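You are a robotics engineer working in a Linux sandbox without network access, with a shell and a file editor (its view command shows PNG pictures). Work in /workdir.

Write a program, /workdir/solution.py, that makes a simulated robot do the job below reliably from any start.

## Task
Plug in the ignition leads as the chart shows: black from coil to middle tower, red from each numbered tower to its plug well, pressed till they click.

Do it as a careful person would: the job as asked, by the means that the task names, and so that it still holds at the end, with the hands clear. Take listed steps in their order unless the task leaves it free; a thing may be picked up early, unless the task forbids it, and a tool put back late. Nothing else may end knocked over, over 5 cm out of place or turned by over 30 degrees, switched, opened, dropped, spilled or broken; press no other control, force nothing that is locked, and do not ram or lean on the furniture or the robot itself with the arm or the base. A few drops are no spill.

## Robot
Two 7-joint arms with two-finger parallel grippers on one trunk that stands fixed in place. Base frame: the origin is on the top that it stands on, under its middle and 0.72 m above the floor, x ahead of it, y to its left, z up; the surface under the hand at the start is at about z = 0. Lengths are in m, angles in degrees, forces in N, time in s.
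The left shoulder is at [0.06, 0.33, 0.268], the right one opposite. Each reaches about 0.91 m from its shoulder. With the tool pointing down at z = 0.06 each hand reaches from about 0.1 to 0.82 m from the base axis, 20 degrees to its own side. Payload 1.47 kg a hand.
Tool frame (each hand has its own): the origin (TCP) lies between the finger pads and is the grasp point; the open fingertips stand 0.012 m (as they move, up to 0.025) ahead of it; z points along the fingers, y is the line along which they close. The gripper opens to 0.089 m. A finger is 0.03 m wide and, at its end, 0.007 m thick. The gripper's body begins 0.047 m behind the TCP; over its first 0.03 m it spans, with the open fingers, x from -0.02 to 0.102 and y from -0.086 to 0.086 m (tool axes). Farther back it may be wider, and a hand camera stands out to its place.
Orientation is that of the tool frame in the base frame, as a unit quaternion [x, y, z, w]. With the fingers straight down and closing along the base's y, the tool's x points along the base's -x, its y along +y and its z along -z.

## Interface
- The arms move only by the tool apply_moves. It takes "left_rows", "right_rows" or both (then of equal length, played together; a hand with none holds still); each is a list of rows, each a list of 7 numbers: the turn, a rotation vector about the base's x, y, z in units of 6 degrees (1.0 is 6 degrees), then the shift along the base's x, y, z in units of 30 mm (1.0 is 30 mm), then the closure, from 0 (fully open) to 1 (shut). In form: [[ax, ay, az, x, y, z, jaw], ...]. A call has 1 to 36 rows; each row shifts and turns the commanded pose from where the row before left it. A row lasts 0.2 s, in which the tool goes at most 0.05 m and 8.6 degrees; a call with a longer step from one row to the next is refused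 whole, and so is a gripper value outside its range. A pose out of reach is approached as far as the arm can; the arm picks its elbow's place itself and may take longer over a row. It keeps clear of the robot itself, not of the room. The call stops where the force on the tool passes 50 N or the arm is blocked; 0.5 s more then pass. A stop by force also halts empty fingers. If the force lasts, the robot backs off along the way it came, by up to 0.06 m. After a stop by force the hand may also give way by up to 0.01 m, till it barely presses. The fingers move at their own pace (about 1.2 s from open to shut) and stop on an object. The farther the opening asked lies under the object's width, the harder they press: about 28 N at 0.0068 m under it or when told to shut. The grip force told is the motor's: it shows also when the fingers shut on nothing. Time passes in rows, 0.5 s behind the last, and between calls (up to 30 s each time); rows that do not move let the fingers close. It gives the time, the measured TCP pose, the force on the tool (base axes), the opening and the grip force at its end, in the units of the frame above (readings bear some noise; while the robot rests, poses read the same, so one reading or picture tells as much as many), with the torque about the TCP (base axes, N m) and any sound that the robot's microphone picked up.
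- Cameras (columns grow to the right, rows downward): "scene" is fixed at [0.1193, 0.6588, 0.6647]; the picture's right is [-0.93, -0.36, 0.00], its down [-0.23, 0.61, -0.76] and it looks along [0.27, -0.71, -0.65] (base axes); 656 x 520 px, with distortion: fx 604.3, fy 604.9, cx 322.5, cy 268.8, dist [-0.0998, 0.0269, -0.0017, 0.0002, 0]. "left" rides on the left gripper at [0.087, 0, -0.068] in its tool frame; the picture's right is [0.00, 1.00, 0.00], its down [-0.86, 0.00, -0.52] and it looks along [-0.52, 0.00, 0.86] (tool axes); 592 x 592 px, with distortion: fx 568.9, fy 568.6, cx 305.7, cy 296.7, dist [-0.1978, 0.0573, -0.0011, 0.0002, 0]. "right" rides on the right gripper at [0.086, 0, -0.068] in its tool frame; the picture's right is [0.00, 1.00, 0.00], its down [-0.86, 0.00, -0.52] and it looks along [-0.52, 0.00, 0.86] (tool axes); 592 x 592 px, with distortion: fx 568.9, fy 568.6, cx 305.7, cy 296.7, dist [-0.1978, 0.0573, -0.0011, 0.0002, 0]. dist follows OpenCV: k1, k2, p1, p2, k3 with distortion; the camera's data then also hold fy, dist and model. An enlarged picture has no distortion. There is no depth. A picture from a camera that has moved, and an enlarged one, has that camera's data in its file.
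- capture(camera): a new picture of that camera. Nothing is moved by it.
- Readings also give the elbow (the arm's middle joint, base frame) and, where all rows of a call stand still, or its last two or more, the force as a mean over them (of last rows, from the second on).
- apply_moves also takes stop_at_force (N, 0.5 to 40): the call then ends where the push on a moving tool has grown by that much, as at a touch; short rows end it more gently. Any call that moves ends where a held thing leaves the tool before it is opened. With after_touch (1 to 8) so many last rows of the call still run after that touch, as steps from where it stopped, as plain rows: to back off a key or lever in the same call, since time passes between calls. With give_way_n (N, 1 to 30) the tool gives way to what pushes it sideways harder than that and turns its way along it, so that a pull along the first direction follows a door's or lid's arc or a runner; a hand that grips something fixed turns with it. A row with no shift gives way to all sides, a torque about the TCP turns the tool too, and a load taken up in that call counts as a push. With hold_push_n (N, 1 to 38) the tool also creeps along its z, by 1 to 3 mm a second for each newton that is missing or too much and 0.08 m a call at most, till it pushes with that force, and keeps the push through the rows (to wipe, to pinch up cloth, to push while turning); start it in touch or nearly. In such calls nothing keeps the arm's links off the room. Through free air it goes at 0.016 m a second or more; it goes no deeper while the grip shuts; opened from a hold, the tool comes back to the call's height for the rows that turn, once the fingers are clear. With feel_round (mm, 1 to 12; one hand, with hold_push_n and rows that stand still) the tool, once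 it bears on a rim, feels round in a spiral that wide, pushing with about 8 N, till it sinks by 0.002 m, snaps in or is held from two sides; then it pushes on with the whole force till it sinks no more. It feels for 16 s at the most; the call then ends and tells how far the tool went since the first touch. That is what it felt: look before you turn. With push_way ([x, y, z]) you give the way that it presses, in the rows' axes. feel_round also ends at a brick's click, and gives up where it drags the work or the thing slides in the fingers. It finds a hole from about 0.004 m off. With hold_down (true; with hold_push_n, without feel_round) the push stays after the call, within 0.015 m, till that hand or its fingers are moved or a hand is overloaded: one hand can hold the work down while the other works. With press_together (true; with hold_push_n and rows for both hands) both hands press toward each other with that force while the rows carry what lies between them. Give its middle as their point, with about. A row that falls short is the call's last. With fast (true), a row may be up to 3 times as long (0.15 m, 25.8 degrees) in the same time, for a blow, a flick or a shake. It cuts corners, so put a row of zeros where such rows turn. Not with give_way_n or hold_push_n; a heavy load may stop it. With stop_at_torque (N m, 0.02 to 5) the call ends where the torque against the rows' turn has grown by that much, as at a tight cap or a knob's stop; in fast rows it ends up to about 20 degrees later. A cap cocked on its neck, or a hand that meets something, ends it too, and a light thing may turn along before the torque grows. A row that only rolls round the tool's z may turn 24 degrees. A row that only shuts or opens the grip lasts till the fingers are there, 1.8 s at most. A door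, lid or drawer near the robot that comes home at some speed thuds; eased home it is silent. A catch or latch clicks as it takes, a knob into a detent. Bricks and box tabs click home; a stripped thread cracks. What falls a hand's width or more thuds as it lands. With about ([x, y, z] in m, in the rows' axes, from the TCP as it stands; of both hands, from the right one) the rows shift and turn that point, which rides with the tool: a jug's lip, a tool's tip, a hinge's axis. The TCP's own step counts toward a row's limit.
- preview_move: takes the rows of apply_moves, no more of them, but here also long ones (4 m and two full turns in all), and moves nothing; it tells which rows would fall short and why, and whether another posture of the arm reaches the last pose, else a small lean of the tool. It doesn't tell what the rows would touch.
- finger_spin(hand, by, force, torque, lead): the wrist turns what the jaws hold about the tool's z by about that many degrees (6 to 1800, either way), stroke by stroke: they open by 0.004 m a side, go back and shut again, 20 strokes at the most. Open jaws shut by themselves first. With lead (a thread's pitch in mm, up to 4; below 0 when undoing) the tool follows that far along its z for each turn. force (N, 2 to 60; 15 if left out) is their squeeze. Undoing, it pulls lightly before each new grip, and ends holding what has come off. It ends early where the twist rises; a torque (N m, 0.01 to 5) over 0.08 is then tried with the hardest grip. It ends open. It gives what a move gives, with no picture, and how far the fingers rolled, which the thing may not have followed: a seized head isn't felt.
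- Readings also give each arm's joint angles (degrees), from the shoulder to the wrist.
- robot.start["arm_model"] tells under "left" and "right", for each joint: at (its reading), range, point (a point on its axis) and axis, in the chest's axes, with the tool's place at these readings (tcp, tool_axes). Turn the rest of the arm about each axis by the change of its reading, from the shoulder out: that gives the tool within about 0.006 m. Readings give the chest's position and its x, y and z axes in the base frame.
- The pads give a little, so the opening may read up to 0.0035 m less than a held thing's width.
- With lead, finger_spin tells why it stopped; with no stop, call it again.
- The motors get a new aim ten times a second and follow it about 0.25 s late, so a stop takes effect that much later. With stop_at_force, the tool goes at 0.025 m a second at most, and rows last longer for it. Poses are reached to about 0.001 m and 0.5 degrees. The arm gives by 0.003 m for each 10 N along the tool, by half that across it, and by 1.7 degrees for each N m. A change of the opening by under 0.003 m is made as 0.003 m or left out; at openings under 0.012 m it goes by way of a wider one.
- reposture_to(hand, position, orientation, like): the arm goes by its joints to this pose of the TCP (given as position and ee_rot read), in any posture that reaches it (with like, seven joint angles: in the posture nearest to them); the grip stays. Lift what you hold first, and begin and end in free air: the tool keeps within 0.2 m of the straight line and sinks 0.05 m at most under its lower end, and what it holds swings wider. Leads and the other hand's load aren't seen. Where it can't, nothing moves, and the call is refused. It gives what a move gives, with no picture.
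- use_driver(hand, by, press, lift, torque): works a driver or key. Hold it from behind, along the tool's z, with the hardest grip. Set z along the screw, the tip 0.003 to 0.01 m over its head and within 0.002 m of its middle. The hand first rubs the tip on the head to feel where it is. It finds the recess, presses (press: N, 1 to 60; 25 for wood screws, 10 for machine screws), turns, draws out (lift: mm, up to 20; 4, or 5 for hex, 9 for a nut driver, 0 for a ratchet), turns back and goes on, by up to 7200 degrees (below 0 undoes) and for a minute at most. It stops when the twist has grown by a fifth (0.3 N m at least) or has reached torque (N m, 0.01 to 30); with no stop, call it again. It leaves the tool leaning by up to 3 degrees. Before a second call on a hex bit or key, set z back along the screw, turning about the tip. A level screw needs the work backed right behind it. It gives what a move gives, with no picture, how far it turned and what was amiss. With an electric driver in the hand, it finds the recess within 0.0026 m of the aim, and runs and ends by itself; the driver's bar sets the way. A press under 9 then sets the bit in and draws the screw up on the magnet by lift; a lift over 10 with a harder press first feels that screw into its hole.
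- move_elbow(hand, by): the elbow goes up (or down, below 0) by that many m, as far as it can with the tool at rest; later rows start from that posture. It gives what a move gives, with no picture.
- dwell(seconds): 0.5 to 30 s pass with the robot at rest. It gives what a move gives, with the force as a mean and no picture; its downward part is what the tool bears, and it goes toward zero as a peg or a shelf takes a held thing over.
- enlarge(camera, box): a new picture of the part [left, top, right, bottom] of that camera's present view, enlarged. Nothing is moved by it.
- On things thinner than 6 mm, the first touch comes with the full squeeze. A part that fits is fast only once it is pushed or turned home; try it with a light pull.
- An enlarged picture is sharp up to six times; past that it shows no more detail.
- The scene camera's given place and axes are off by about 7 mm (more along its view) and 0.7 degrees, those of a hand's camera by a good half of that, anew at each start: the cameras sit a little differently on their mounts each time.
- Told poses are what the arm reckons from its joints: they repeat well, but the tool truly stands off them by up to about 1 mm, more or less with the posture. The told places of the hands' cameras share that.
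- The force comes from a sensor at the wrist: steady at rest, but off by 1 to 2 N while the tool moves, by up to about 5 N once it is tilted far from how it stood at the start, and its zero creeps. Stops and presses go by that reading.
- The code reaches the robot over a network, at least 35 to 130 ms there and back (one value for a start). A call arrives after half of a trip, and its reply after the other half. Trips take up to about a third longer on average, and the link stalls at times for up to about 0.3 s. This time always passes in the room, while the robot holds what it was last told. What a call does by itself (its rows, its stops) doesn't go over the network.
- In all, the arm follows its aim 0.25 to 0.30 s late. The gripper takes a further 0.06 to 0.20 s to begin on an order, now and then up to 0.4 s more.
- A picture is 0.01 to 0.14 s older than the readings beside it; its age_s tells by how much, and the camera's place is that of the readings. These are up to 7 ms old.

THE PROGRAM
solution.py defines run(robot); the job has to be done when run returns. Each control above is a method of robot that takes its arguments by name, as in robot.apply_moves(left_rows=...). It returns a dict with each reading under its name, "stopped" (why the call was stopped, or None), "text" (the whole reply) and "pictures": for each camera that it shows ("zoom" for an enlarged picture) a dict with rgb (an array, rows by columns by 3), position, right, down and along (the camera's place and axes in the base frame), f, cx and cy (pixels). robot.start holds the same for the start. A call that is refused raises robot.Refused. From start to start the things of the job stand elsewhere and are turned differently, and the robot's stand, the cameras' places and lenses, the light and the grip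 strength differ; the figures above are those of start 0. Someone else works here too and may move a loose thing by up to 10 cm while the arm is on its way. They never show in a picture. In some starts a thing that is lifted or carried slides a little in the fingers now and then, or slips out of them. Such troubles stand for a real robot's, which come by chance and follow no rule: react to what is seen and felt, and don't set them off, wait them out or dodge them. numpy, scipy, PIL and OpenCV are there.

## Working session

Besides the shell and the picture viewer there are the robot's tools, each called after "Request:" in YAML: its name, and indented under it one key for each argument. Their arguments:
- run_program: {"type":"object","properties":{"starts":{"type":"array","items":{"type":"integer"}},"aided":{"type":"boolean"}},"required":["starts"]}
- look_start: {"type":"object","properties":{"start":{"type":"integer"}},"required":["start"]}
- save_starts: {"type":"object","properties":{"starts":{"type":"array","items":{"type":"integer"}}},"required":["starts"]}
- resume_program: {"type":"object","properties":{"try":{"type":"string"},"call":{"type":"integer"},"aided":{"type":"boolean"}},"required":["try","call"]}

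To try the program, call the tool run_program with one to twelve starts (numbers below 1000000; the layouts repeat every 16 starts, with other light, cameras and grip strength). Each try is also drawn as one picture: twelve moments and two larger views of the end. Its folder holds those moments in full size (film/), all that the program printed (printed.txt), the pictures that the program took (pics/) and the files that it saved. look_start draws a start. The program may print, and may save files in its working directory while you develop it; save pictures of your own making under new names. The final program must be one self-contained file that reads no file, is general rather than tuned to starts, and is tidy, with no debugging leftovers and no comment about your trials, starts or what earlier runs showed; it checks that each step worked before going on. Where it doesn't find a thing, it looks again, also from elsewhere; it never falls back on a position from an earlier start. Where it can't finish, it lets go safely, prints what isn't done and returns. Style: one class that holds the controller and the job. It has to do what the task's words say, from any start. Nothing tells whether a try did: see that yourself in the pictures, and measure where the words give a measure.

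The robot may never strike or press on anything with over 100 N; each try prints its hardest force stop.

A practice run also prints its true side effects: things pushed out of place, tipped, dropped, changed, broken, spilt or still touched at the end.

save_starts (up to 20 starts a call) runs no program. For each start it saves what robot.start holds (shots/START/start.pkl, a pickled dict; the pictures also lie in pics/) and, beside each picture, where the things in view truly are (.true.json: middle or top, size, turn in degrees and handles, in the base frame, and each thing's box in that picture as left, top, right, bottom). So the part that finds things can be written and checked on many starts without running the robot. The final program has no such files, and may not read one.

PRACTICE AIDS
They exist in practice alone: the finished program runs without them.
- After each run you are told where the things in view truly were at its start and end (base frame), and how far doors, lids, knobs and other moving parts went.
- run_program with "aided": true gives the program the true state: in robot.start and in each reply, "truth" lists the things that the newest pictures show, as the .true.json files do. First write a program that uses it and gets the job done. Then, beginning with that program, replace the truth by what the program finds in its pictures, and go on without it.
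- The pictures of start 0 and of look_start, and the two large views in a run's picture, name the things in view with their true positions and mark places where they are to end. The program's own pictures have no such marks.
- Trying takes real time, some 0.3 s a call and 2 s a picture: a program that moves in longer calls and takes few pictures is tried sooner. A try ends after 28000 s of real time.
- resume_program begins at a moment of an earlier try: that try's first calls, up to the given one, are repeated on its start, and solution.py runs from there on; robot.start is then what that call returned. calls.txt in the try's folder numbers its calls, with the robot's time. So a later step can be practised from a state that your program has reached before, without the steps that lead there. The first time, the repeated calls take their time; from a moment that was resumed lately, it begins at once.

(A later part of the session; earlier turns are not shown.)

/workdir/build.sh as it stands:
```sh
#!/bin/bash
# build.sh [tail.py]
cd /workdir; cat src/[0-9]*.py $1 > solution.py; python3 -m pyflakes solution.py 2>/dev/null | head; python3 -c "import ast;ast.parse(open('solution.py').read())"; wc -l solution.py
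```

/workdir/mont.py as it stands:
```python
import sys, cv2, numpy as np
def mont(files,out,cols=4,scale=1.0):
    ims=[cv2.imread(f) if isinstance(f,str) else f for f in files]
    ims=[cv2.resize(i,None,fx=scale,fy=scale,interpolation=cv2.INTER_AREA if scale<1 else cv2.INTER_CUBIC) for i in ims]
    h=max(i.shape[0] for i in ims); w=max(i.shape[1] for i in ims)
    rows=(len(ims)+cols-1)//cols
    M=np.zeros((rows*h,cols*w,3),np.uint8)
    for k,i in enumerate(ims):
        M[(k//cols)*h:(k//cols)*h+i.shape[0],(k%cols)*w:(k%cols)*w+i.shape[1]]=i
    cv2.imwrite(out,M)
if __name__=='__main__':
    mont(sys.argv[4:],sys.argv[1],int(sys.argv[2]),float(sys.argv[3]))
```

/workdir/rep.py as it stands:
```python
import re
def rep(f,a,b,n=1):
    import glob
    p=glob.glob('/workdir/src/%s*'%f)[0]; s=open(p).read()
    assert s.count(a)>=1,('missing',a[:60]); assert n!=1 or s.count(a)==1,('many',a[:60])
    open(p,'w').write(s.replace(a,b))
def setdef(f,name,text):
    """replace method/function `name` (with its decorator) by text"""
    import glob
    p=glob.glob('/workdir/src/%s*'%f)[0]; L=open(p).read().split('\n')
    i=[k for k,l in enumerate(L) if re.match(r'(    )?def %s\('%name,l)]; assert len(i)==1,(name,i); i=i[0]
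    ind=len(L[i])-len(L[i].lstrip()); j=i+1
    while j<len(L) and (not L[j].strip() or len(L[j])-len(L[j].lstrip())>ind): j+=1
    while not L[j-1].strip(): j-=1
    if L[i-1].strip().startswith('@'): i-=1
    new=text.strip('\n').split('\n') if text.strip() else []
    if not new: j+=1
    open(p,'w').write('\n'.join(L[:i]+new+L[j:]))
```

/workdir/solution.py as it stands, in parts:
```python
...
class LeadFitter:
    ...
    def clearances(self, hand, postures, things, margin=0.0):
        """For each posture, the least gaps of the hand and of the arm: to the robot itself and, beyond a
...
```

```bash
cd /workdir && cat src/20_camera.py src/30_rig.py src/40_boots.py
```

```text
    # ------------------------------------------------------------------ pictures

    def view_of(self, hand, picture):
        """A picture with its camera's data, and the part of it that the fingers leave free."""
        axes = np.array([picture["right"], picture["down"], picture["along"]]).T
        view = Record(hand=hand, colour=np.log(picture["rgb"].astype(np.float32) + 6),
                      place=np.array(picture["position"]), axes=Rotation.from_matrix(axes).as_matrix(),
                      focal=np.array([picture["f"], picture.get("fy", picture["f"])]),
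                      centre=np.array([picture["cx"], picture["cy"]]),
                      lens=picture.get("dist", np.zeros(5)), layers=None, tip_weight=0.35)
        view.free = np.ones(view.colour.shape[:2], np.float32)
        for side in (1, -1):
            self.mask_finger(view, hand, side)
        return view

    def mask_finger(self, view, hand, side):
        place, axes = self.pose(hand)
        corners = (FINGER_CORNERS + [0, self.reading[hand + "_width"] / 2, 0]) * [1, side, 1]
        outline = cv2.convexHull(self.project(view, place + corners @ axes.T).astype(np.int32))
        cv2.fillConvexPoly(view.free, outline, 0)

    def look(self, hand, box=None):
        if box is None:
            return self.view_of(hand, self.robot.capture(camera=hand)["pictures"][hand])
        return self.view_of(hand, self.robot.enlarge(camera=hand, box=box)["pictures"]["zoom"])

    def camera(self, view, mounts=None):
        """Where the camera truly was: as told, but for the way it sits on its mount."""
        mount = (mounts or self.mount)[view.hand]
        return view.place + view.axes @ mount[:3], view.axes @ Rotation.from_rotvec(mount[3:]).as_matrix()

    def project(self, view, points, mounts=None):
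        place, axes = self.camera(view, mounts)
        local = (points - place) @ axes
        depth = np.maximum(local[..., 2], 1e-3)
        x, y = local[..., 0] / depth, local[..., 1] / depth
        k1, k2, p1, p2 = view.lens[:4]
        square = np.minimum(x * x + y * y, 1)
        scale = 1 + k1 * square + k2 * square ** 2 + np.clip(2 * (p1 * y + p2 * x), -0.1, 0.1)
        return np.stack([x * scale + p2 * square, y * scale + p1 * square], -1) * view.focal + view.centre

    def sample(self, view, layer, points):
        return read_pixels(layer, self.project(view, points))

    def layers(self, view):
        """How red, brass, dark and blue each pixel is, judged against the table in that camera's first view."""
        if view.hand not in self.table_colour:
            colours = view.colour[view.free > 0]
            self.table_colour[view.hand] = np.median(colours - colours[:, 1:2], axis=0)
        if view.layers is None:
            colour = cv2.GaussianBlur(view.colour, (0, 0), 0.7)
            red, green, blue = np.moveaxis(colour - self.table_colour[view.hand], -1, 0)
            redness, warmth = red - green, green - blue
            shade = colour[..., 1] - cv2.blur(cv2.dilate(colour[..., 1], np.ones((41, 41))), (81, 81))
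            plain = ramp(redness, 0.45, 0.2)
            view.layers = {
                "red": ramp(redness, 0.25, 0.6),
                "brass": ramp(warmth, 0.1, 0.3) * ramp(redness - warmth, 0.2, 0),
                "dark": ramp(shade + 2 * np.minimum(warmth, 0), -0.35, -0.75) * ramp(warmth, 0.25, 0.05) * plain,
                "blue": ramp(redness + warmth, -0.35, -0.65)}
        return view.layers

    def table_map(self, views, name, height):
        """A layer of the views, drawn on the table's grid as if it all lay at one height."""
        maps = [self.sample(view, self.layers(view)[name] * view.free, TABLE_GRID + height * UP) for view in views]
        return np.max([np.zeros(TABLE_GRID.shape[:2], np.float32), *maps], 0)

    @staticmethod
    def looking_at(target, distance, heading, lean):
        axes = leaning(heading, lean)
        return target - axes @ (CAMERA_PLACE + distance * CAMERA_LOOK), axes

    def look_at(self, hand, target, distance, heading, lean):
        """An empty hand's view of a point from about that side, or None if there is no way there."""
        for swing, scale, dip in ((0, 1, 0), (-20, 1, -10), (20, 1.2, -10), (0, 0.8, 10), (-40, 1.1, -20)):
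            if self.travel(hand, *self.looking_at(target, scale * distance, heading + swing * SIDE[hand], lean + dip)):
                return self.look(hand)
        return None

    # ------------------------------------------------------------------ the rig and the chart

    def socket(self, name, rig=None):
        rig = rig or self.rig
        return rig.place + rig.axes @ SOCKETS[name].place

    def spot_rig(self, views):
        """The rig's rough pose, from its blue base around the coil, the cap and the cover, or None."""
        blue = self.table_map(views, "blue", 0.012)
        reach = np.arange(-75, 76) * GRID_STEP
        around = np.stack(np.meshgrid(reach, reach, 0), -1)[:, :, 0]
        best, rig = 0.008 / GRID_STEP ** 2, None
        for heading in range(-150, -29, 2):
            local = around @ turn(UP, heading)
            pattern = np.where(box_distance(local, *RIG_BASE) < 0, 1.0, -1.0) - 2 * (rig_parts_distance(local) < 0)
            fit = cv2.filter2D(blue, -1, pattern, borderType=cv2.BORDER_CONSTANT)
            if fit.max() > best:
                best = fit.max()
                rig = Record(place=TABLE_GRID[np.unravel_index(fit.argmax(), fit.shape)], axes=turn(UP, heading))
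        return rig

    def find_mouth(self, view, guess, within, least=1.0):
        """The middle of the rings that make a socket's mouth, level with `guess`, or None if it is hidden."""
        step, ring, slack = 0.0003, 28, int(within / 0.0003)
        reach = np.arange(-ring - slack, ring + slack + 1) * step
        patch = guess + np.stack([*np.meshgrid(reach, reach), np.zeros((len(reach),) * 2)], -1)
        if self.sample(view, view.free, patch[slack:-slack:4, slack:-slack:4]).min() < 1:
            return None
        grey = cv2.GaussianBlur(self.sample(view, view.colour, patch).mean(-1), (0, 0), 1)
        slopes = [cv2.Sobel(grey, -1, *order) for order in ((1, 0), (0, 1))]
        strength = np.hypot(*slopes) + 0.3
        x, y = np.meshgrid(*[np.arange(-ring, ring + 1) * step] * 2)
        distance, score = np.hypot(x, y) + 1e-9, 0
        for radius in np.arange(0.0036, 0.0072, 0.0004):
            band = np.exp(-0.5 * ((distance - radius) / step) ** 2)
            score += sum(cv2.filter2D(slope / strength, -1, band / band.sum() * way / distance)
                         for slope, way in zip(slopes, (x, y))) ** 2
        score = cv2.resize(score[ring:-ring, ring:-ring], None, fx=5, fy=5, interpolation=cv2.INTER_CUBIC)
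        row, column = (np.array(np.unravel_index(score.argmax(), score.shape)) - 2) / 5 - slack
        if score.max() < least or max(abs(row), abs(column)) > slack - 0.5:
            return None
        return guess + np.array([column, row, 0]) * step

    def fit_rig(self, views, rig, calibrate, level):
        """The rig's pose by its sockets, or None. With `calibrate`, the cameras' mounts are fitted too.
        With `level`, the rig is taken to stand flat on the table."""
        def unpack(values):
            mounts = dict(zip(HANDS, values[6:].reshape(2, 6))) if calibrate else self.mount
            tilt = Rotation.from_rotvec([*values[4:6], 0]).as_matrix()
            return Record(place=values[1:4], axes=tilt @ turn(UP, np.degrees(values[0]))), mounts

        def misses(values):
            pose, mounts = unpack(values)
            return np.array([(self.project(view, self.socket(name, pose), mounts) - pixel)
                             * np.linalg.norm(self.socket(name, rig) - view.place) / view.focal
                             for view, name, pixel in mouths])

        def residuals(values):
            firmness = np.repeat([20 if level else 0.02, 0.15, 0.1, 0.15, 0.1], 3)
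            return 1000 * np.r_[misses(values).ravel(), values[3:] * firmness]

        values = np.r_[np.radians(heading_of(rig.axes[:, 0])), rig.place[:2], 0, 0, 0,
                       self.mount["left"], self.mount["right"]]
        for within in (0.014, 0.007, 0.004):
            mouths = [(view, name, self.find_mouth(view, self.socket(name, rig), within, 0.25))
                      for view in views for name in SOCKETS if name not in self.plugged]
            mouths = [(view, name, self.project(view, point)) for view, name, point in mouths if point is not None]
            if len(mouths) < 2:
                return None
            for loss in ("soft_l1", "cauchy"):
                values = least_squares(residuals, values, loss=loss, x_scale=0.001).x
            rig, self.mount = unpack(values)
        agreeing = np.linalg.norm(misses(values), axis=1) < 0.002
        return rig if agreeing.sum() >= max(2, 0.7 * len(mouths)) else None

    # ------------------------------------------------------------------ seeing boots

    @staticmethod
    def outline(kind):
        """Points on a boot's outline: along and across its axis; how far they bulge toward a camera
        behind and ahead of them; their outward normal; and whether they belong to the tip."""
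        length, radius = KINDS[kind].tip_length, KINDS[kind].tip_radius
        half = [(along, BODY_RADIUS, 0, 0, 0, 1, 0) for along in (-0.003, -0.009, -0.015, -0.021)]
        half += [(along, across, 0, 0, -0.2, 1, 0) for along, across in CONE_PROFILE]
        half += [(0, 0.007, 0.0048, -0.0048, 1, 0, 0),
                 (0, 0.002, 0.0083, 0.9 * radius, 1, 0, 0)]
        half += [(share * length, radius, (1 - share) * 0.007, 0, 0, 1, 1) for share in (0.25, 0.5, 0.75)]
        half += [(length, 0.001, radius - 0.0017, 0.0017 - radius, 1, 0, 1)]
        return np.vstack([half, np.multiply(half, [1, -1, 1, 1, 1, -1, 1])]).T

    def on_boots(self, view, places, axes, along, across, behind=0, ahead=0):
        """The pixels of points on boots, each boot taken as a flat cut-out that faces the camera."""
        sight = self.camera(view)[0] - places
        level = (sight * axes).sum(-1, keepdims=True)
        sideways = np.cross(axes, sight)
        bulge = np.where(along > level, behind, ahead)
        along = along + bulge * (along - level) / (np.linalg.norm(sideways, axis=-1, keepdims=True) + 1e-9 - bulge)
        return self.project(view, places[:, None] + along[..., None] * axes[:, None]
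                            + across[:, None] * unit(sideways)[:, None])

    def colour_match(self, view, kind, places, axes):
        """How well boots at these poses have the right colours at their body and their tip."""
        shape, layers = KINDS[kind], self.layers(view)
        along = np.r_[-0.006, -0.006, -0.012, -0.018, -0.018, 0.6 * shape.tip_length]
        across = np.array([0.0045, -0.0045, 0, 0.0045, -0.0045, 0])
        pixels = self.on_boots(view, places, axes, along, across, behind=0.004)
        body = read_pixels(layers[shape.body], pixels[:, :-1]).mean(1)
        return body ** 2 * read_pixels(layers[shape.tip] * view.free, pixels[:, -1])

    def edge_match(self, view, kind, places, axes, margin):
        """How well the outlines of boots at these poses lie within `margin` of fitting edges (0 to 1)."""
        shape, layers = KINDS[kind], self.layers(view)
        along, across, behind, ahead, out_along, out_across, on_tip = self.outline(kind)
        margin = max(margin, 1.2 * np.linalg.norm(places[0] - view.place) / view.focal[0])
        deep, inside, outside = [
            self.on_boots(view, places, axes, along + step * out_along, across + step * out_across, behind, ahead)
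            for step in (-max(margin, 0.002), -margin, margin)]
        step = read_pixels(view.colour, inside) - read_pixels(view.colour, outside)
        contrast = np.linalg.norm(step @ CONTRAST, axis=-1)
        colour = np.where(on_tip, read_pixels(layers[shape.tip], deep), read_pixels(layers[shape.body], deep))
        free = read_pixels(view.free, outside)
        score = free * colour * contrast / (contrast + 0.25) + (1 - free) * 0.3
        return score[:, on_tip == 0].mean(1) ** (1 - view.tip_weight) * score[:, on_tip == 1].mean(1) ** view.tip_weight

    def fit_boot(self, views, boot, deep, shifts, swings):
        """The pose near `boot` that suits the views best. It may be off by about `shifts` (along its
        axis, across, and toward `deep`) and `swings` (degrees; across, and toward `deep`)."""
        across = unit(np.cross(deep, boot.axis))
        frame = np.array([boot.axis, across, np.cross(boot.axis, across)])

        def poses(trials):
            return (boot.place + trials[:, :3] * shifts @ np.array([boot.axis, across, unit(deep)]),
                    unit(boot.axis + trials[:, 3:] * np.radians(swings) @ frame[1:]))

        mean, spread = np.zeros(5), np.eye(5)
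        for margin in np.geomspace(0.0025, 0.0002, 16):
            trials = self.random.multivariate_normal(mean, spread, 200)
            score = np.mean([self.edge_match(view, boot.kind, *poses(trials), margin) for view in views], 0)
            best = trials[np.argsort(0.002 * (trials ** 2).sum(1) - score)[:25]]
            spread = 0.25 * spread + 0.75 * (best - mean).T @ (best - mean) / len(best)
            mean = best.mean(0)
        places, axes = poses(mean[None])
        score = min(self.edge_match(view, boot.kind, places, axes, 0.0015)[0] for view in views)
        return Record(kind=boot.kind, place=places[0], axis=axes[0], score=score)

    def spot_boots(self, view, kind, places, axes):
        """Rough poses of the boots that a view shows, out of all these places and directions."""
        tips = cv2.dilate(self.layers(view)[KINDS[kind].tip], np.ones((25, 25)))
        bodies = cv2.dilate(self.layers(view)[KINDS[kind].body], np.ones((15, 15)))
        places = places[self.sample(view, tips * bodies * view.free, places) > 0.4]
        trials = []
        for axis in axes if len(places) else ():
            likely = places[self.colour_match(view, kind, places, axis[None]) > 0.4]
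            if len(likely):
                scores = self.edge_match(view, kind, likely, axis[None], 0.0025)
                trials += [Record(kind=kind, place=place, axis=axis, score=score)
                           for place, score in zip(likely, scores) if score > 0.4]
        return self.distinct(trials)[:8]

    @staticmethod
    def distinct(boots):
        kept = []
        for boot in sorted(boots, key=lambda boot: -boot.score):
            if all(np.linalg.norm(boot.place - other.place) > 0.013 for other in kept):
                kept.append(boot)
        return kept

    def lying_boots(self, view, kind):
        """The boots of a kind that a view shows on the table."""
        places = TABLE_GRID.reshape(-1, 3) + BODY_RADIUS * UP
        axes = [turn(UP, heading)[:, 0] for heading in range(0, 360, 10)]
        boots = [self.fit_boot([view], boot, view.place - boot.place, (0.002, 0.002, 0.0005), (6, 2))
                 for boot in self.spot_boots(view, kind, places, axes)]
        return self.distinct([boot for boot in boots if boot.score > LEAST_SCORE])

    def laid_flat(self, boot, view):
        """The boot, moved along a view's line of sight till it lies on the table."""
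        sight = boot.place - self.camera(view)[0]
        return Record(kind=boot.kind, place=boot.place + sight * (BODY_RADIUS - boot.place[2]) / sight[2],
                      axis=unit(boot.axis * [1, 1, 0]))

    def boots_around(self, view, kind, place):
        """The boots that a view shows about as far away as `place`, each at the range that its size tells."""
        sight = unit(view.place - place)
        across = unit(np.cross(sight, view.axes[:, 1]))
        along = np.cross(sight, across)
        reach = np.arange(-0.16, 0.16, 0.003)
        places = (place + reach[:, None, None] * across + reach[:, None] * along).reshape(-1, 3)
        axes = [turn(sight, angle) @ along for angle in range(0, 360, 10)]
        boots = self.spot_boots(view, kind, places, axes)
        for _ in range(2):
            boots = [self.fit_boot([view], boot, view.place - boot.place, (0.003, 0.002, 0.04), (6, 25))
                     for boot in boots]
        return self.distinct([boot for boot in boots if boot.score > LEAST_SCORE])
```

```bash
cd /workdir && python3 - <<'E'
from rep import *
rep('30','- the rig and the chart','- the rig')
E
./build.sh; awk 'length>120{print FILENAME": "FNR": "length}' solution.py; grep -n "DEV\|pickle\|open(" solution.py; md5sum solution.py; rm -rf src_027; cp -r src src_027
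```

```text
1414 solution.py
53019a2c72beb24e3febfa1ad83b80a7  solution.py
```

Request:
run_program:
  starts: [416,417,418,420,422,424,425,427,428,429,430,431]

```text
start 416: the program ran to its end; ended at 686 s after 367 calls; force stops 0; side effects: none; picture: runs/027_start416/film.png
truly, at the start (base frame, m): coil lead middle [0.167, -0.025, 0.005]; short lead boot middle [0.175, 0.115, 0.009], turned 25.0 degrees; short lead boot middle [0.16, -0.164, 0.009], turned 175.0 degrees; spark plug lead middle [0.226, -0.054, 0.005]; short lead boot middle [0.24, 0.13, 0.009], turned 168.0 degrees; long lead boot middle [0.203, -0.246, 0.009], turned -14.0 degrees; spark plug lead middle [0.262, 0.067, 0.005]; short lead boot middle [0.265, 0.252, 0.009], turned 4.0 degrees; long lead boot middle [0.256, -0.126, 0.009], turned 179.0 degrees; spark plug lead middle [0.302, -0.007, 0.005]; short lead boot middle [0.31, 0.177, 0.009], turned -1.0 degrees; long lead boot middle [0.294, -0.2, 0.009], turned 180.0 degrees; ignition chart middle [0.61, 0.009, 0.133], turned -95.0 degrees; ignition rig middle [0.42, 0.06, 0.046], turned -100.0 degrees
truly, at the end (base frame, m): coil lead middle [0.45, 0.163, 0.176]; short lead boot middle [0.448, 0.219, 0.104], turned -76.0 degrees; short lead boot middle [0.432, 0.121, 0.102], turned -132.0 degrees; spark plug lead middle [0.408, 0.052, 0.18]; short lead boot middle [0.401, 0.127, 0.098], turned -56.0 degrees; long lead boot middle [0.411, 0.006, 0.063], turned 171.0 degrees; spark plug lead middle [0.418, 0.016, 0.179]; short lead boot middle [0.441, 0.093, 0.098], turned 31.0 degrees; long lead boot middle [0.403, -0.043, 0.063], turned 168.0 degrees; spark plug lead middle [0.426, 0.024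, 0.162]; short lead boot middle [0.449, 0.144, 0.098], turned -44.0 degrees; long lead boot middle [0.394, -0.092, 0.063], turned -127.0 degrees; ignition rig middle [0.42, 0.06, 0.046], turned -100.0 degrees
All leads are plugged in.

start 417: the program ran to its end; ended at 703 s after 353 calls; force stops 0; side effects: none; picture: runs/027_start417/film.png
truly, at the start (base frame, m): coil lead middle [0.193, 0.043, 0.005]; short lead boot middle [0.183, 0.182, 0.009], turned 15.0 degrees; short lead boot middle [0.203, -0.097, 0.009], turned -178.0 degrees; spark plug lead middle [0.27, 0.118, 0.005]; short lead boot middle [0.287, 0.302, 0.009], turned 172.0 degrees; long lead boot middle [0.235, -0.071, 0.009], turned -14.0 degrees; spark plug lead middle [0.265, 0.058, 0.011]; short lead boot middle [0.193, 0.228, 0.009], turned 23.0 degrees; long lead boot middle [0.325, -0.125, 0.009], turned -163.0 degrees; spark plug lead middle [0.339, 0.032, 0.005]; short lead boot middle [0.33, 0.217, 0.009], turned 4.0 degrees; long lead boot middle [0.348, -0.16, 0.009], turned -175.0 degrees; ignition chart middle [0.609, 0.076, 0.133], turned -83.0 degrees; ignition rig middle [0.425, -0.013, 0.046], turned -86.0 degrees
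truly, at the end (base frame, m): coil lead middle [0.433, 0.094, 0.175]; short lead boot middle [0.415, 0.147, 0.104], turned -71.0 degrees; short lead boot middle [0.422, 0.048, 0.102], turned -119.0 degrees; spark plug lead middle [0.43, -0.053, 0.179]; short lead boot middle [0.437, 0.024, 0.098], turned 42.0 degrees; long lead boot middle [0.432, -0.118, 0.063], turned 167.0 degrees; spark plug lead middle [0.439, -0.047, 0.16]; short lead boot middle [0.434, 0.075, 0.098], turned 115.0 degrees; long lead boot middle [0.435, -0.168, 0.063], turned 88.0 degrees; spark plug lead middle [0.412, -0.017, 0.181]; short lead boot middle [0.392, 0.047, 0.098], turned -29.0 degrees; long lead boot middle [0.429, -0.068, 0.063], turned -127.0 degrees; ignition rig middle [0.425, -0.013, 0.046], turned -86.0 degrees
All leads are plugged in.

start 418: the program ran to its end; ended at 877 s after 449 calls; force stops 0; side effects: none; picture: runs/027_start418/film.png
truly, at the start (base frame, m): coil lead middle [0.148, 0.037, 0.005]; short lead boot middle [0.171, 0.175, 0.009], turned 18.0 degrees; short lead boot middle [0.124, -0.1, 0.009], turned 168.0 degrees; spark plug lead middle [0.283, -0.16, 0.005]; short lead boot middle [0.267, 0.024, 0.009], turned 6.0 degrees; long lead boot middle [0.298, -0.353, 0.009], turned -173.0 degrees; spark plug lead middle [0.247, -0.021, 0.005]; short lead boot middle [0.25, 0.164, 0.009], turned 0.0 degrees; long lead boot middle [0.243, -0.214, 0.009], turned -179.0 degrees; spark plug lead middle [0.309, -0.073, 0.005]; short lead boot middle [0.294, 0.111, 0.009], turned 6.0 degrees; long lead boot middle [0.323, -0.265, 0.009], turned -174.0 degrees; ignition rig middle [0.403, -0.043, 0.046], turned -90.0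 degrees; ignition chart middle [0.593, -0.015, 0.133], turned -86.0 degrees; fuse box lid middle [0.333, -0.585, 0.03], turned -86.0 degrees; main fuse middle [0.215, -0.548, 0.006], turned -86.0 degrees
truly, at the end (base frame, m): coil lead middle [0.416, 0.064, 0.176]; short lead boot middle [0.404, 0.117, 0.104], turned -78.0 degrees; short lead boot middle [0.404, 0.018, 0.102], turned -121.0 degrees; spark plug lead middle [0.407, -0.088, 0.179]; short lead boot middle [0.417, -0.008, 0.098], turned 39.0 degrees; long lead boot middle [0.402, -0.149, 0.063], turned 164.0 degrees; spark plug lead middle [0.414, -0.078, 0.162]; short lead boot middle [0.418, 0.044, 0.098], turned 0.0 degrees; long lead boot middle [0.402, -0.198, 0.063], turned -120.0 degrees; spark plug lead middle [0.389, -0.051, 0.181]; short lead boot middle [0.373, 0.019, 0.098], turned -29.0 degrees; long lead boot middle [0.402, -0.099, 0.063], turned -140.0 degrees; ignition rig middle [0.403, -0.043, 0.046], turned -90.0 degrees
Setback: the right hand has no hold on its boot.
Setback: the right hand has no hold on its boot.
Setback: the right hand has no hold on its boot.
Setback: the right hand has no hold on its boot.
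Setback: the left hand has no hold on its boot.
All leads are plugged in.

start 420: the program ran to its end; ended at 742 s after 370 calls; force stops 0; side effects: none; picture: runs/027_start420/film.png
truly, at the start (base frame, m): coil lead middle [0.11, -0.068, 0.005]; short lead boot middle [0.091, 0.07, 0.009], turned 36.0 degrees; short lead boot middle [0.128, -0.206, 0.009], turned -174.0 degrees; spark plug lead middle [0.193, -0.061, 0.005]; short lead boot middle [0.217, 0.122, 0.009], turned -6.0 degrees; long lead boot middle [0.168, -0.252, 0.009], turned 174.0 degrees; spark plug lead middle [0.235, -0.146, 0.005]; short lead boot middle [0.257, 0.037, 0.009], turned -6.0 degrees; long lead boot middle [0.211, -0.337, 0.009], turned 175.0 degrees; spark plug lead middle [0.299, -0.027, 0.005]; short lead boot middle [0.338, 0.154, 0.009], turned -11.0 degrees; long lead boot middle [0.257, -0.215, 0.009], turned 170.0 degrees; ignition rig middle [0.381, -0.147, 0.046], turned -95.0 degrees; ignition chart middle [0.573, -0.152, 0.133], turned -98.0 degrees
truly, at the end (base frame, m): coil lead middle [0.401, -0.04, 0.177]; short lead boot middle [0.394, 0.013, 0.104], turned -69.0 degrees; short lead boot middle [0.387, -0.086, 0.102], turned -106.0 degrees; spark plug lead middle [0.367, -0.155, 0.181]; short lead boot middle [0.356, -0.083, 0.098], turned -35.0 degrees; long lead boot middle [0.376, -0.202, 0.063], turned -173.0 degrees; spark plug lead middle [0.389, -0.183, 0.162]; short lead boot middle [0.402, -0.061, 0.098], turned -34.0 degrees; long lead boot middle [0.368, -0.301, 0.063], turned -127.0 degrees; spark plug lead middle [0.381, -0.192, 0.179]; short lead boot middle [0.398, -0.112, 0.098], turned 29.0 degrees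; long lead boot middle [0.372, -0.252, 0.063], turned 161.0 degrees; ignition rig middle [0.381, -0.147, 0.046], turned -95.0 degrees; ignition chart middle [0.573, -0.152, 0.133], turned -98.0 degrees
All leads are plugged in.

start 422: the program ran to its end; ended at 715 s after 372 calls; force stops 0; side effects: none; picture: runs/027_start422/film.png
truly, at the start (base frame, m): coil lead middle [0.279, 0.097, 0.032]; short lead boot middle [0.153, 0.149, 0.009], turned 45.0 degrees; short lead boot middle [0.397, 0.046, 0.083], turned -177.0 degrees; spark plug lead middle [0.176, -0.047, 0.01]; short lead boot middle [0.126, 0.13, 0.008], turned -167.0 degrees; long lead boot middle [0.259, -0.22, 0.009], turned 28.0 degrees; spark plug lead middle [0.274, -0.029, 0.005]; short lead boot middle [0.243, 0.153, 0.009], turned 11.0 degrees; long lead boot middle [0.306, -0.219, 0.009], turned -168.0 degrees; spark plug lead middle [0.323, -0.02, 0.005]; short lead boot middle [0.29, 0.161, 0.009], turned 11.0 degrees; long lead boot middle [0.356, -0.211, 0.009], turned -168.0 degrees; ignition chart middle [0.598, 0.057, 0.133], turned -81.0 degrees; ignition rig middle [0.414, 0.023, 0.046], turned -85.0 degrees
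truly, at the end (base frame, m): coil lead middle [0.419, 0.131, 0.176]; short lead boot middle [0.401, 0.183, 0.104], turned -44.0 degrees; short lead boot middle [0.41, 0.085, 0.102], turned -119.0 degrees; spark plug lead middle [0.399, 0.02, 0.182]; short lead boot middle [0.379, 0.083, 0.098], turned -98.0 degrees; long lead boot middle [0.418, -0.032, 0.063], turned -86.0 degrees; spark plug lead middle [0.429, -0.011, 0.162]; short lead boot middle [0.421, 0.112, 0.098], turned 8.0 degrees; long lead boot middle [0.427, -0.131, 0.063], turned -109.0 degrees; spark plug lead middle [0.423, -0.02, 0.179]; short lead boot middle [0.425, 0.06, 0.098], turned 45.0 degrees; long lead boot middle [0.423, -0.082, 0.063], turned 173.0 degrees; ignition rig middle [0.414, 0.023, 0.046], turned -85.0 degrees
All leads are plugged in.

start 424: the program ran to its end; ended at 672 s after 354 calls; force stops 0; side effects: none; picture: runs/027_start424/film.png
truly, at the start (base frame, m): coil lead middle [0.171, 0.1, 0.005]; short lead boot middle [0.195, 0.237, 0.009], turned -1.0 degrees; short lead boot middle [0.147, -0.038, 0.009], turned 168.0 degrees; spark plug lead middle [0.226, -0.108, 0.005]; short lead boot middle [0.187, 0.073, 0.009], turned -177.0 degrees; long lead boot middle [0.256, -0.298, 0.009], turned 6.0 degrees; spark plug lead middle [0.222, -0.043, 0.008]; short lead boot middle [0.254, 0.139, 0.008], turned -10.0 degrees; long lead boot middle [0.173, -0.23, 0.009], turned 166.0 degrees; spark plug lead middle [0.293, 0.073, 0.005]; short lead boot middle [0.312, 0.256, 0.009], turned -4.0 degrees; long lead boot middle [0.272, -0.119, 0.009], turned 176.0 degrees; ignition chart middle [0.575, -0.071, 0.133], turned -94.0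 degrees; ignition rig middle [0.395, 0.01, 0.046], turned -97.0 degrees
truly, at the end (base frame, m): coil lead middle [0.422, 0.115, 0.176]; short lead boot middle [0.416, 0.17, 0.104], turned -66.0 degrees; short lead boot middle [0.404, 0.071, 0.102], turned -133.0 degrees; spark plug lead middle [0.383, 0.003, 0.181]; short lead boot middle [0.373, 0.076, 0.098], turned -12.0 degrees; long lead boot middle [0.388, -0.044, 0.063], turned -176.0 degrees; spark plug lead middle [0.393, -0.032, 0.179]; short lead boot middle [0.414, 0.044, 0.098], turned 68.0 degrees; long lead boot middle [0.382, -0.094, 0.063], turned 117.0 degrees; spark plug lead middle [0.402, -0.025, 0.162]; short lead boot middle [0.421, 0.096, 0.098], turned -15.0 degrees; long lead boot middle [0.376, -0.143, 0.063], turned -123.0 degrees; ignition rig middle [0.395, 0.01, 0.046], turned -97.0 degrees
All leads are plugged in.

start 425: the program ran to its end; ended at 759 s after 386 calls; force stops 0; side effects: none; picture: runs/027_start425/film.png
truly, at the start (base frame, m): coil lead middle [0.181, -0.042, 0.005]; short lead boot middle [0.159, 0.096, 0.009], turned 19.0 degrees; short lead boot middle [0.204, -0.18, 0.009], turned -173.0 degrees; spark plug lead middle [0.378, -0.129, 0.005]; short lead boot middle [0.328, 0.049, 0.008], turned 18.0 degrees; long lead boot middle [0.418, -0.318, 0.008], turned -169.0 degrees; spark plug lead middle [0.269, 0.045, 0.005]; short lead boot middle [0.258, 0.23, 0.009], turned 5.0 degrees; long lead boot middle [0.28, -0.147, 0.009], turned -174.0 degrees; spark plug lead middle [0.344, 0.106, 0.011]; short lead boot middle [0.39, 0.282, 0.009], turned -13.0 degrees; long lead boot middle [0.253, -0.06, 0.01], turned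 164.0 degrees; ignition rig middle [0.45, -0.04, 0.049], turned -81.0 degrees; ignition chart middle [0.607, 0.031, 0.133], turned -81.0 degrees
truly, at the end (base frame, m): coil lead middle [0.458, 0.07, 0.175]; short lead boot middle [0.438, 0.122, 0.104], turned -43.0 degrees; short lead boot middle [0.45, 0.024, 0.102], turned -120.0 degrees; spark plug lead middle [0.444, -0.048, 0.181]; short lead boot middle [0.42, 0.021, 0.098], turned -20.0 degrees; long lead boot middle [0.464, -0.092, 0.063], turned -154.0 degrees; spark plug lead middle [0.465, -0.08, 0.179]; short lead boot middle [0.467, 0.0, 0.098], turned 52.0 degrees; long lead boot middle [0.47, -0.142, 0.063], turned -169.0 degrees; spark plug lead middle [0.472, -0.072, 0.161]; short lead boot middle [0.461, 0.051, 0.098], turned 30.0 degrees; long lead boot middle [0.476, -0.191, 0.063], turned 170.0 degrees; ignition rig middle [0.457, -0.038, 0.046], turned -83.0 degrees
All leads are plugged in.

start 427: the program ran to its end; ended at 736 s after 377 calls; force stops 0; side effects: none; picture: runs/027_start427/film.png
truly, at the start (base frame, m): coil lead middle [0.157, -0.053, 0.005]; short lead boot middle [0.173, 0.085, 0.009], turned 22.0 degrees; short lead boot middle [0.14, -0.192, 0.009], turned 171.0 degrees; spark plug lead middle [0.239, 0.155, 0.005]; short lead boot middle [0.212, 0.338, 0.008], turned 6.0 degrees; long lead boot middle [0.273, -0.035, 0.008], turned -169.0 degrees; spark plug lead middle [0.258, 0.075, 0.013]; short lead boot middle [0.296, 0.255, 0.009], turned 167.0 degrees; long lead boot middle [0.237, -0.116, 0.008], turned -6.0 degrees; spark plug lead middle [0.285, -0.028, 0.005]; short lead boot middle [0.269, 0.156, 0.009],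 turned 6.0 degrees; long lead boot middle [0.301, -0.22, 0.009], turned -175.0 degrees; ignition rig middle [0.402, 0.027, 0.046], turned -80.0 degrees; ignition chart middle [0.587, 0.077, 0.133], turned -85.0 degrees
truly, at the end (base frame, m): coil lead middle [0.394, 0.135, 0.177]; short lead boot middle [0.375, 0.185, 0.104], turned -71.0 degrees; short lead boot middle [0.393, 0.088, 0.102], turned -94.0 degrees; spark plug lead middle [0.393, 0.017, 0.18]; short lead boot middle [0.362, 0.083, 0.098], turned 9.0 degrees; long lead boot middle [0.412, -0.027, 0.063], turned -155.0 degrees; spark plug lead middle [0.416, -0.013, 0.179]; short lead boot middle [0.41, 0.065, 0.098], turned 20.0 degrees; long lead boot middle [0.421, -0.077, 0.063], turned -129.0 degrees; spark plug lead middle [0.419, -0.005, 0.162]; short lead boot middle [0.401, 0.116, 0.098], turned -10.0 degrees; long lead boot middle [0.429, -0.125, 0.063], turned -108.0 degrees; ignition rig middle [0.402, 0.027, 0.046], turned -80.0 degrees
Setback: the right hand has no hold on its boot.
All leads are plugged in.

start 428: the program ran to its end; ended at 671 s after 361 calls; force stops 0; side effects: none; picture: runs/027_start428/film.png
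truly, at the start (base frame, m): coil lead middle [0.169, 0.176, 0.005]; short lead boot middle [0.155, 0.315, 0.009], turned 34.0 degrees; spark plug lead middle [0.236, 0.148, 0.005]; short lead boot middle [0.221, 0.332, 0.009], turned 6.0 degrees; long lead boot middle [0.251, -0.044, 0.009], turned -173.0 degrees; spark plug lead middle [0.288, 0.045, 0.005]; short lead boot middle [0.277, 0.229, 0.009], turned 5.0 degrees; long lead boot middle [0.299, -0.148, 0.009], turned -175.0 degrees; spark plug lead middle [0.316, 0.177, 0.005]; short lead boot middle [0.306, 0.361, 0.009], turned 4.0 degrees; long lead boot middle [0.326, -0.016, 0.009], turned -175.0 degrees; ignition rig middle [0.424, 0.085, 0.046], turned -84.0 degrees; ignition chart middle [0.603, 0.169, 0.133], turned -82.0 degrees
truly, at the end (base frame, m): coil lead middle [0.425, 0.193, 0.176]; short lead boot middle [0.407, 0.245, 0.104], turned -53.0 degrees; short lead boot middle [0.419, 0.146, 0.102], turned -117.0 degrees; spark plug lead middle [0.435, 0.042, 0.179]; short lead boot middle [0.435, 0.122, 0.098], turned 44.0 degrees; long lead boot middle [0.436, -0.019, 0.063], turned -165.0 degrees; spark plug lead middle [0.44, 0.051, 0.162]; short lead boot middle [0.429, 0.174, 0.098], turned -20.0 degrees; long lead boot middle [0.441, -0.069, 0.063], turned -135.0 degrees; spark plug lead middle [0.415, 0.076, 0.18]; short lead boot middle [0.388, 0.144, 0.098], turned 7.0 degrees; long lead boot middle [0.43, 0.03, 0.063], turned -164.0 degrees; ignition rig middle [0.424, 0.085, 0.046], turned -84.0 degrees
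All leads are plugged in.

start 429: the program ran to its end; ended at 721 s after 383 calls; force stops 0; side effects: none; picture: runs/027_start429/film.png
truly, at the start (base frame, m): coil lead middle [0.175, 0.016, 0.005]; short lead boot middle [0.153, 0.154, 0.009], turned 38.0 degrees; short lead boot middle [0.198, -0.121, 0.009], turned -173.0 degrees; spark plug lead middle [0.236, 0.089, 0.005]; short lead boot middle [0.211, 0.272, 0.009], turned 9.0 degrees; long lead boot middle [0.262, -0.102, 0.009], turned -170.0 degrees; spark plug lead middle [0.273, 0.104, 0.005]; long lead boot middle [0.304, -0.086, 0.009], turned -169.0 degrees; spark plug lead middle [0.323, 0.067, 0.005]; short lead boot middle [0.287, 0.248, 0.009], turned 13.0 degrees; long lead boot middle [0.361, -0.122, 0.009], turned -167.0 degrees; ignition rig middle [0.41, 0.143, 0.046], turned -78.0 degrees; ignition chart middle [0.6, 0.142, 0.133], turned -83.0 degrees
truly, at the end (base frame, m): coil lead middle [0.401, 0.25, 0.176]; short lead boot middle [0.378, 0.301, 0.104], turned -44.0 degrees; short lead boot middle [0.399, 0.204, 0.102], turned -112.0 degrees; spark plug lead middle [0.429, 0.111, 0.162]; short lead boot middle [0.407, 0.232, 0.098], turned -13.0 degrees; long lead boot middle [0.441, -0.008, 0.063], turned -131.0 degrees; spark plug lead middle [0.425, 0.101, 0.179]; short lead boot middle [0.417, 0.181, 0.098], turned 50.0 degrees; long lead boot middle [0.431, 0.04, 0.063], turned -158.0 degrees; spark plug lead middle [0.402, 0.132, 0.18]; short lead boot middle [0.368, 0.198, 0.098], turned 2.0 degrees; long lead boot middle [0.421, 0.089, 0.063], turned -161.0 degrees; ignition rig middle [0.41, 0.143, 0.046], turned -78.0 degrees
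All leads are plugged in.

start 430: the program ran to its end; ended at 724 s after 381 calls; force stops 0; side effects: none; picture: runs/027_start430/film.png
truly, at the start (base frame, m): short lead boot middle [0.151, 0.032, 0.009], turned 27.0 degrees; spark plug lead middle [0.272, 0.066, 0.005]; short lead boot middle [0.297, 0.249, 0.009], turned -7.0 degrees; long lead boot middle [0.245, -0.125, 0.009], turned 174.0 degrees; spark plug lead middle [0.332, -0.135, 0.005]; short lead boot middle [0.348, 0.049, 0.009], turned -4.0 degrees; long lead boot middle [0.315, -0.327, 0.009], turned 177.0 degrees; spark plug lead middle [0.287, -0.059, 0.005]; short lead boot middle [0.319, 0.123, 0.009], turned -9.0 degrees; long lead boot middle [0.252, -0.249, 0.009], turned 172.0 degrees; ignition rig middle [0.435, -0.023, 0.046], turned -100.0 degrees; ignition chart middle [0.613, -0.068, 0.133], turned -97.0 degrees
truly, at the end (base frame, m): coil lead middle [0.465, 0.08, 0.176]; short lead boot middle [0.462, 0.135, 0.104], turned -67.0 degrees; short lead boot middle [0.446, 0.037, 0.102], turned -134.0 degrees; spark plug lead middle [0.423, -0.029, 0.181]; short lead boot middle [0.416, 0.043, 0.098], turned -40.0 degrees; long lead boot middle [0.426, -0.078, 0.063], turned -179.0 degrees; spark plug lead middle [0.433, -0.067, 0.179]; short lead boot middle [0.456, 0.01, 0.098], turned 60.0 degrees; long lead boot middle [0.418, -0.127, 0.063], turned 156.0 degrees; spark plug lead middle [0.441, -0.06, 0.162]; short lead boot middle [0.464, 0.061, 0.098], turned -45.0 degrees; long lead boot middle [0.41, -0.176, 0.063], turned -124.0 degrees; ignition rig middle [0.435, -0.023, 0.046], turned -100.0 degrees
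Setback: the right hand has no hold on its boot.
All leads are plugged in.

start 431: the program ran to its end; ended at 744 s after 364 calls; force stops 0; side effects: none; picture: runs/027_start431/film.png
truly, at the start (base frame, m): coil lead middle [0.165, 0.096, 0.005]; short lead boot middle [0.185, 0.234, 0.009], turned 20.0 degrees; short lead boot middle [0.145, -0.042, 0.009], turned 170.0 degrees; spark plug lead middle [0.209, 0.002, 0.005]; short lead boot middle [0.246, 0.183, 0.009], turned -10.0 degrees; long lead boot middle [0.169, -0.186, 0.009], turned 170.0 degrees; spark plug lead middle [0.289, 0.098, 0.005]; long lead boot middle [0.248, -0.091, 0.009], turned 170.0 degrees; spark plug lead middle [0.309, -0.092, 0.005]; short lead boot middle [0.327, 0.092, 0.009], turned -4.0 degrees; long lead boot middle [0.289, -0.284, 0.009], turned 176.0 degrees; ignition rig middle [0.416, -0.008, 0.046], turned -96.0 degrees; ignition chart middle [0.587, -0.025, 0.133], turned -96.0 degrees
truly, at the end (base frame, m): coil lead middle [0.44, 0.097, 0.176]; short lead boot middle [0.434, 0.152, 0.104], turned -60.0 degrees; short lead boot middle [0.423, 0.053, 0.102], turned -132.0 degrees; spark plug lead middle [0.404, -0.016, 0.18]; short lead boot middle [0.393, 0.057, 0.098], turned -36.0 degrees; long lead boot middle [0.409, -0.063, 0.063], turned 177.0 degrees; spark plug lead middle [0.423, -0.045, 0.162]; short lead boot middle [0.44, 0.077, 0.098], turned -35.0 degrees; long lead boot middle [0.398, -0.162, 0.063], turned -129.0 degrees; spark plug lead middle [0.415, -0.052, 0.179]; short lead boot middle [0.434, 0.026, 0.098], turned 61.0 degrees; long lead boot middle [0.404, -0.113, 0.063], turned 157.0 degrees; ignition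 rig middle [0.416, -0.008, 0.046], turned -96.0 degrees
All leads are plugged in.
```

View /workdir/runs/027_start418/film.png

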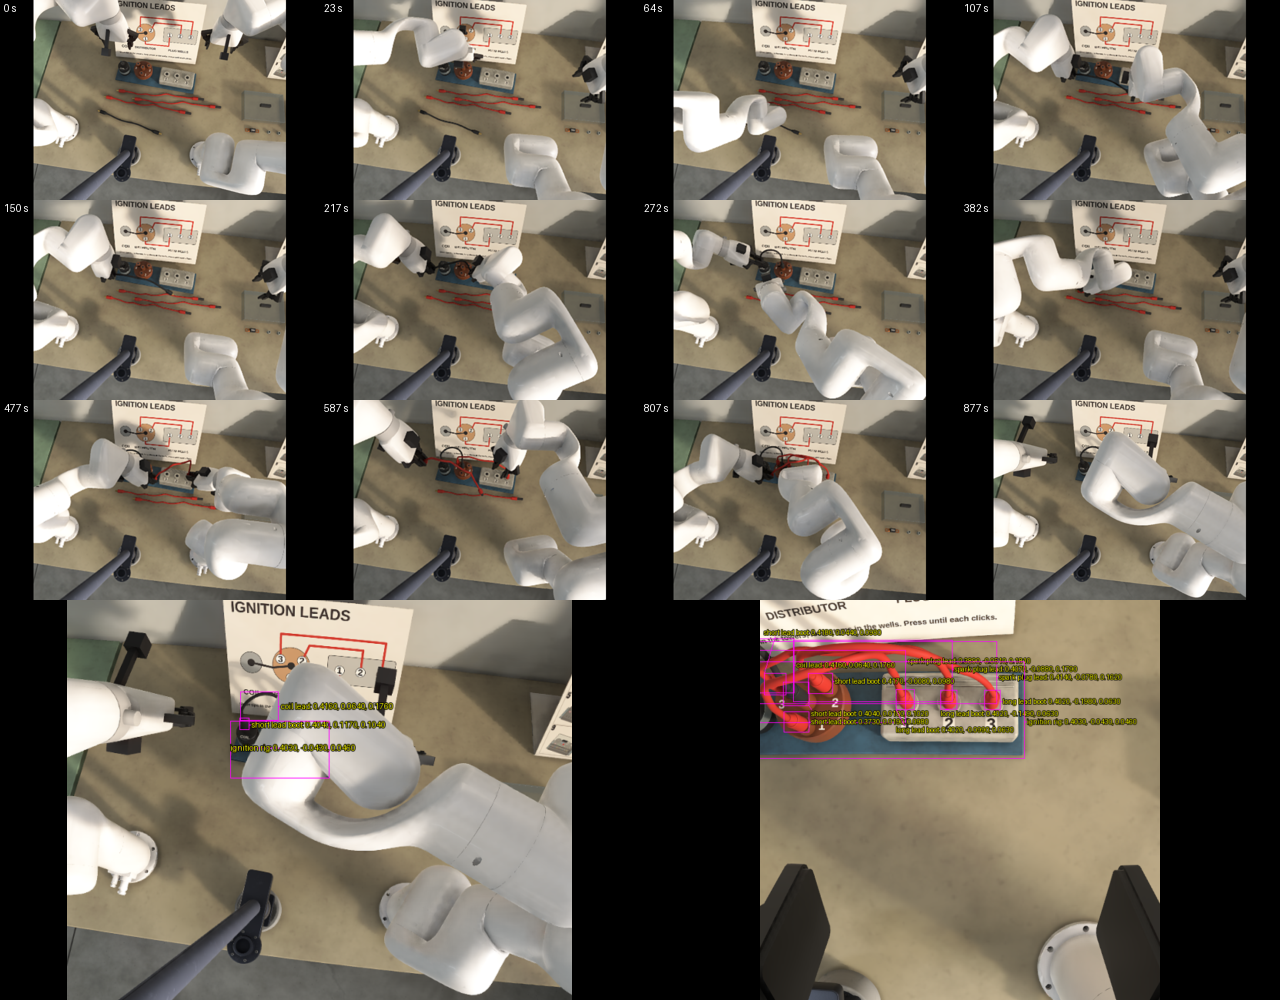

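```bash
cd /workdir
ls runs/027_start418 runs/027_start418/pics | tr '\n' ' ' | sed 's/[0-9]*_[a-z]*\.json //g' | cut -c1-1500; echo; awk '{printf "%s", substr($4,1,1); if (NR%50==0) printf " %d\n", NR}' runs/027_start418/calls.txt
```

```text
runs/027_start418: calls.txt film film.png pics printed.txt solution.py  runs/027_start418/pics: 000_left.png 000_right.png 000_scene.png 003_left.png 007_right.png 014_left.png 017_left.png 019_left.png 023_right.png 026_right.png 028_right.png 031_left.png 033_right.png 040_left.png 042_left.png 054_right.png 058_right.png 060_right.png 071_right.png 075_right.png 077_right.png 088_right.png 091_right.png 094_right.png 105_right.png 108_right.png 111_right.png 127_zoom.png 128_zoom.png 151_zoom.png 152_zoom.png 174_left.png 178_right.png 183_right.png 185_right.png 196_left.png 203_right.png 211_left.png 213_left.png 225_left.png 230_right.png 235_right.png 237_right.png 247_left.png 250_left.png 252_left.png 265_zoom.png 266_zoom.png 289_zoom.png 290_zoom.png 314_left.png 318_right.png 323_left.png 326_left.png 335_right.png 340_right.png 342_right.png 355_zoom.png 356_zoom.png 383_zoom.png 384_zoom.png 403_left.png 406_right.png 411_left.png 413_left.png 423_right.png 429_right.png 431_right.png 441_zoom.png 442_zoom.png 468_zoom.png 469_zoom.png 486_left.png 490_right.png 491_zoom.png 492_zoom.png 493_zoom.png 494_zoom.png 495_zoom.png 496_zoom.png 497_zoom.png 498_zoom.png 

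rrcrrcrrrrcrcrcrrcrcrcrcrcrarrcacaaarrrdrcarcacaaa 50
aardrcarcacaaaaardrcarcacaaaaardrcarcacaarrrrrrrrr 100
raeeaaaaaaaaaaaarrrrarreeaaaaaaaaaaaaarrrrracrracr 150
arcacaaaaaarrrcrrrracrrarrrcacaaaraaarracrrrrcarrc 200
acaaarrrdrcarcacaarrrrrrrraeeaaaaaaaaaaaaaaarrrrar 250
eeaaaaaaaaaaaaarrrrrrracrracrarrcacaaarrrdrcarrcac 300
aarrrrrrrraeeaaaaaaaaaaaaaaaarrrrrrrareeaaaaaaaaaa 350
arrrrracracrarrcacaaarrrdrcarrrcacaarrrrrraeeaaaaa 400
aaaaaaaaarrrrrrarrreeaaaaaaaaaarrrracrraceeeeeeee
```

```bash
cd /workdir && cat > pc.py <<'E'
"""pc.py RUN cols scale n... : montage of a clean run's pictures"""
from off import *
d=sorted(glob.glob('runs/*'+sys.argv[1]))[-1]; ims=[]
for n in sys.argv[4:]:
    f=glob.glob(d+'/pics/%03d_*.png'%int(n))[0]; im=cv2.resize(cv2.imread(f),(592,592)); cv2.putText(im,f.split('/')[-1][:-4],(5,40),0,1.4,(0,255,255),3); ims.append(im)
mont(ims,'v/a.png',int(sys.argv[2]),float(sys.argv[3]))
E
python3 pc.py 027_start418 3 0.7 54 58 60 71 75 77 88 91 94 105 108 111
```

```text
(no output)
```

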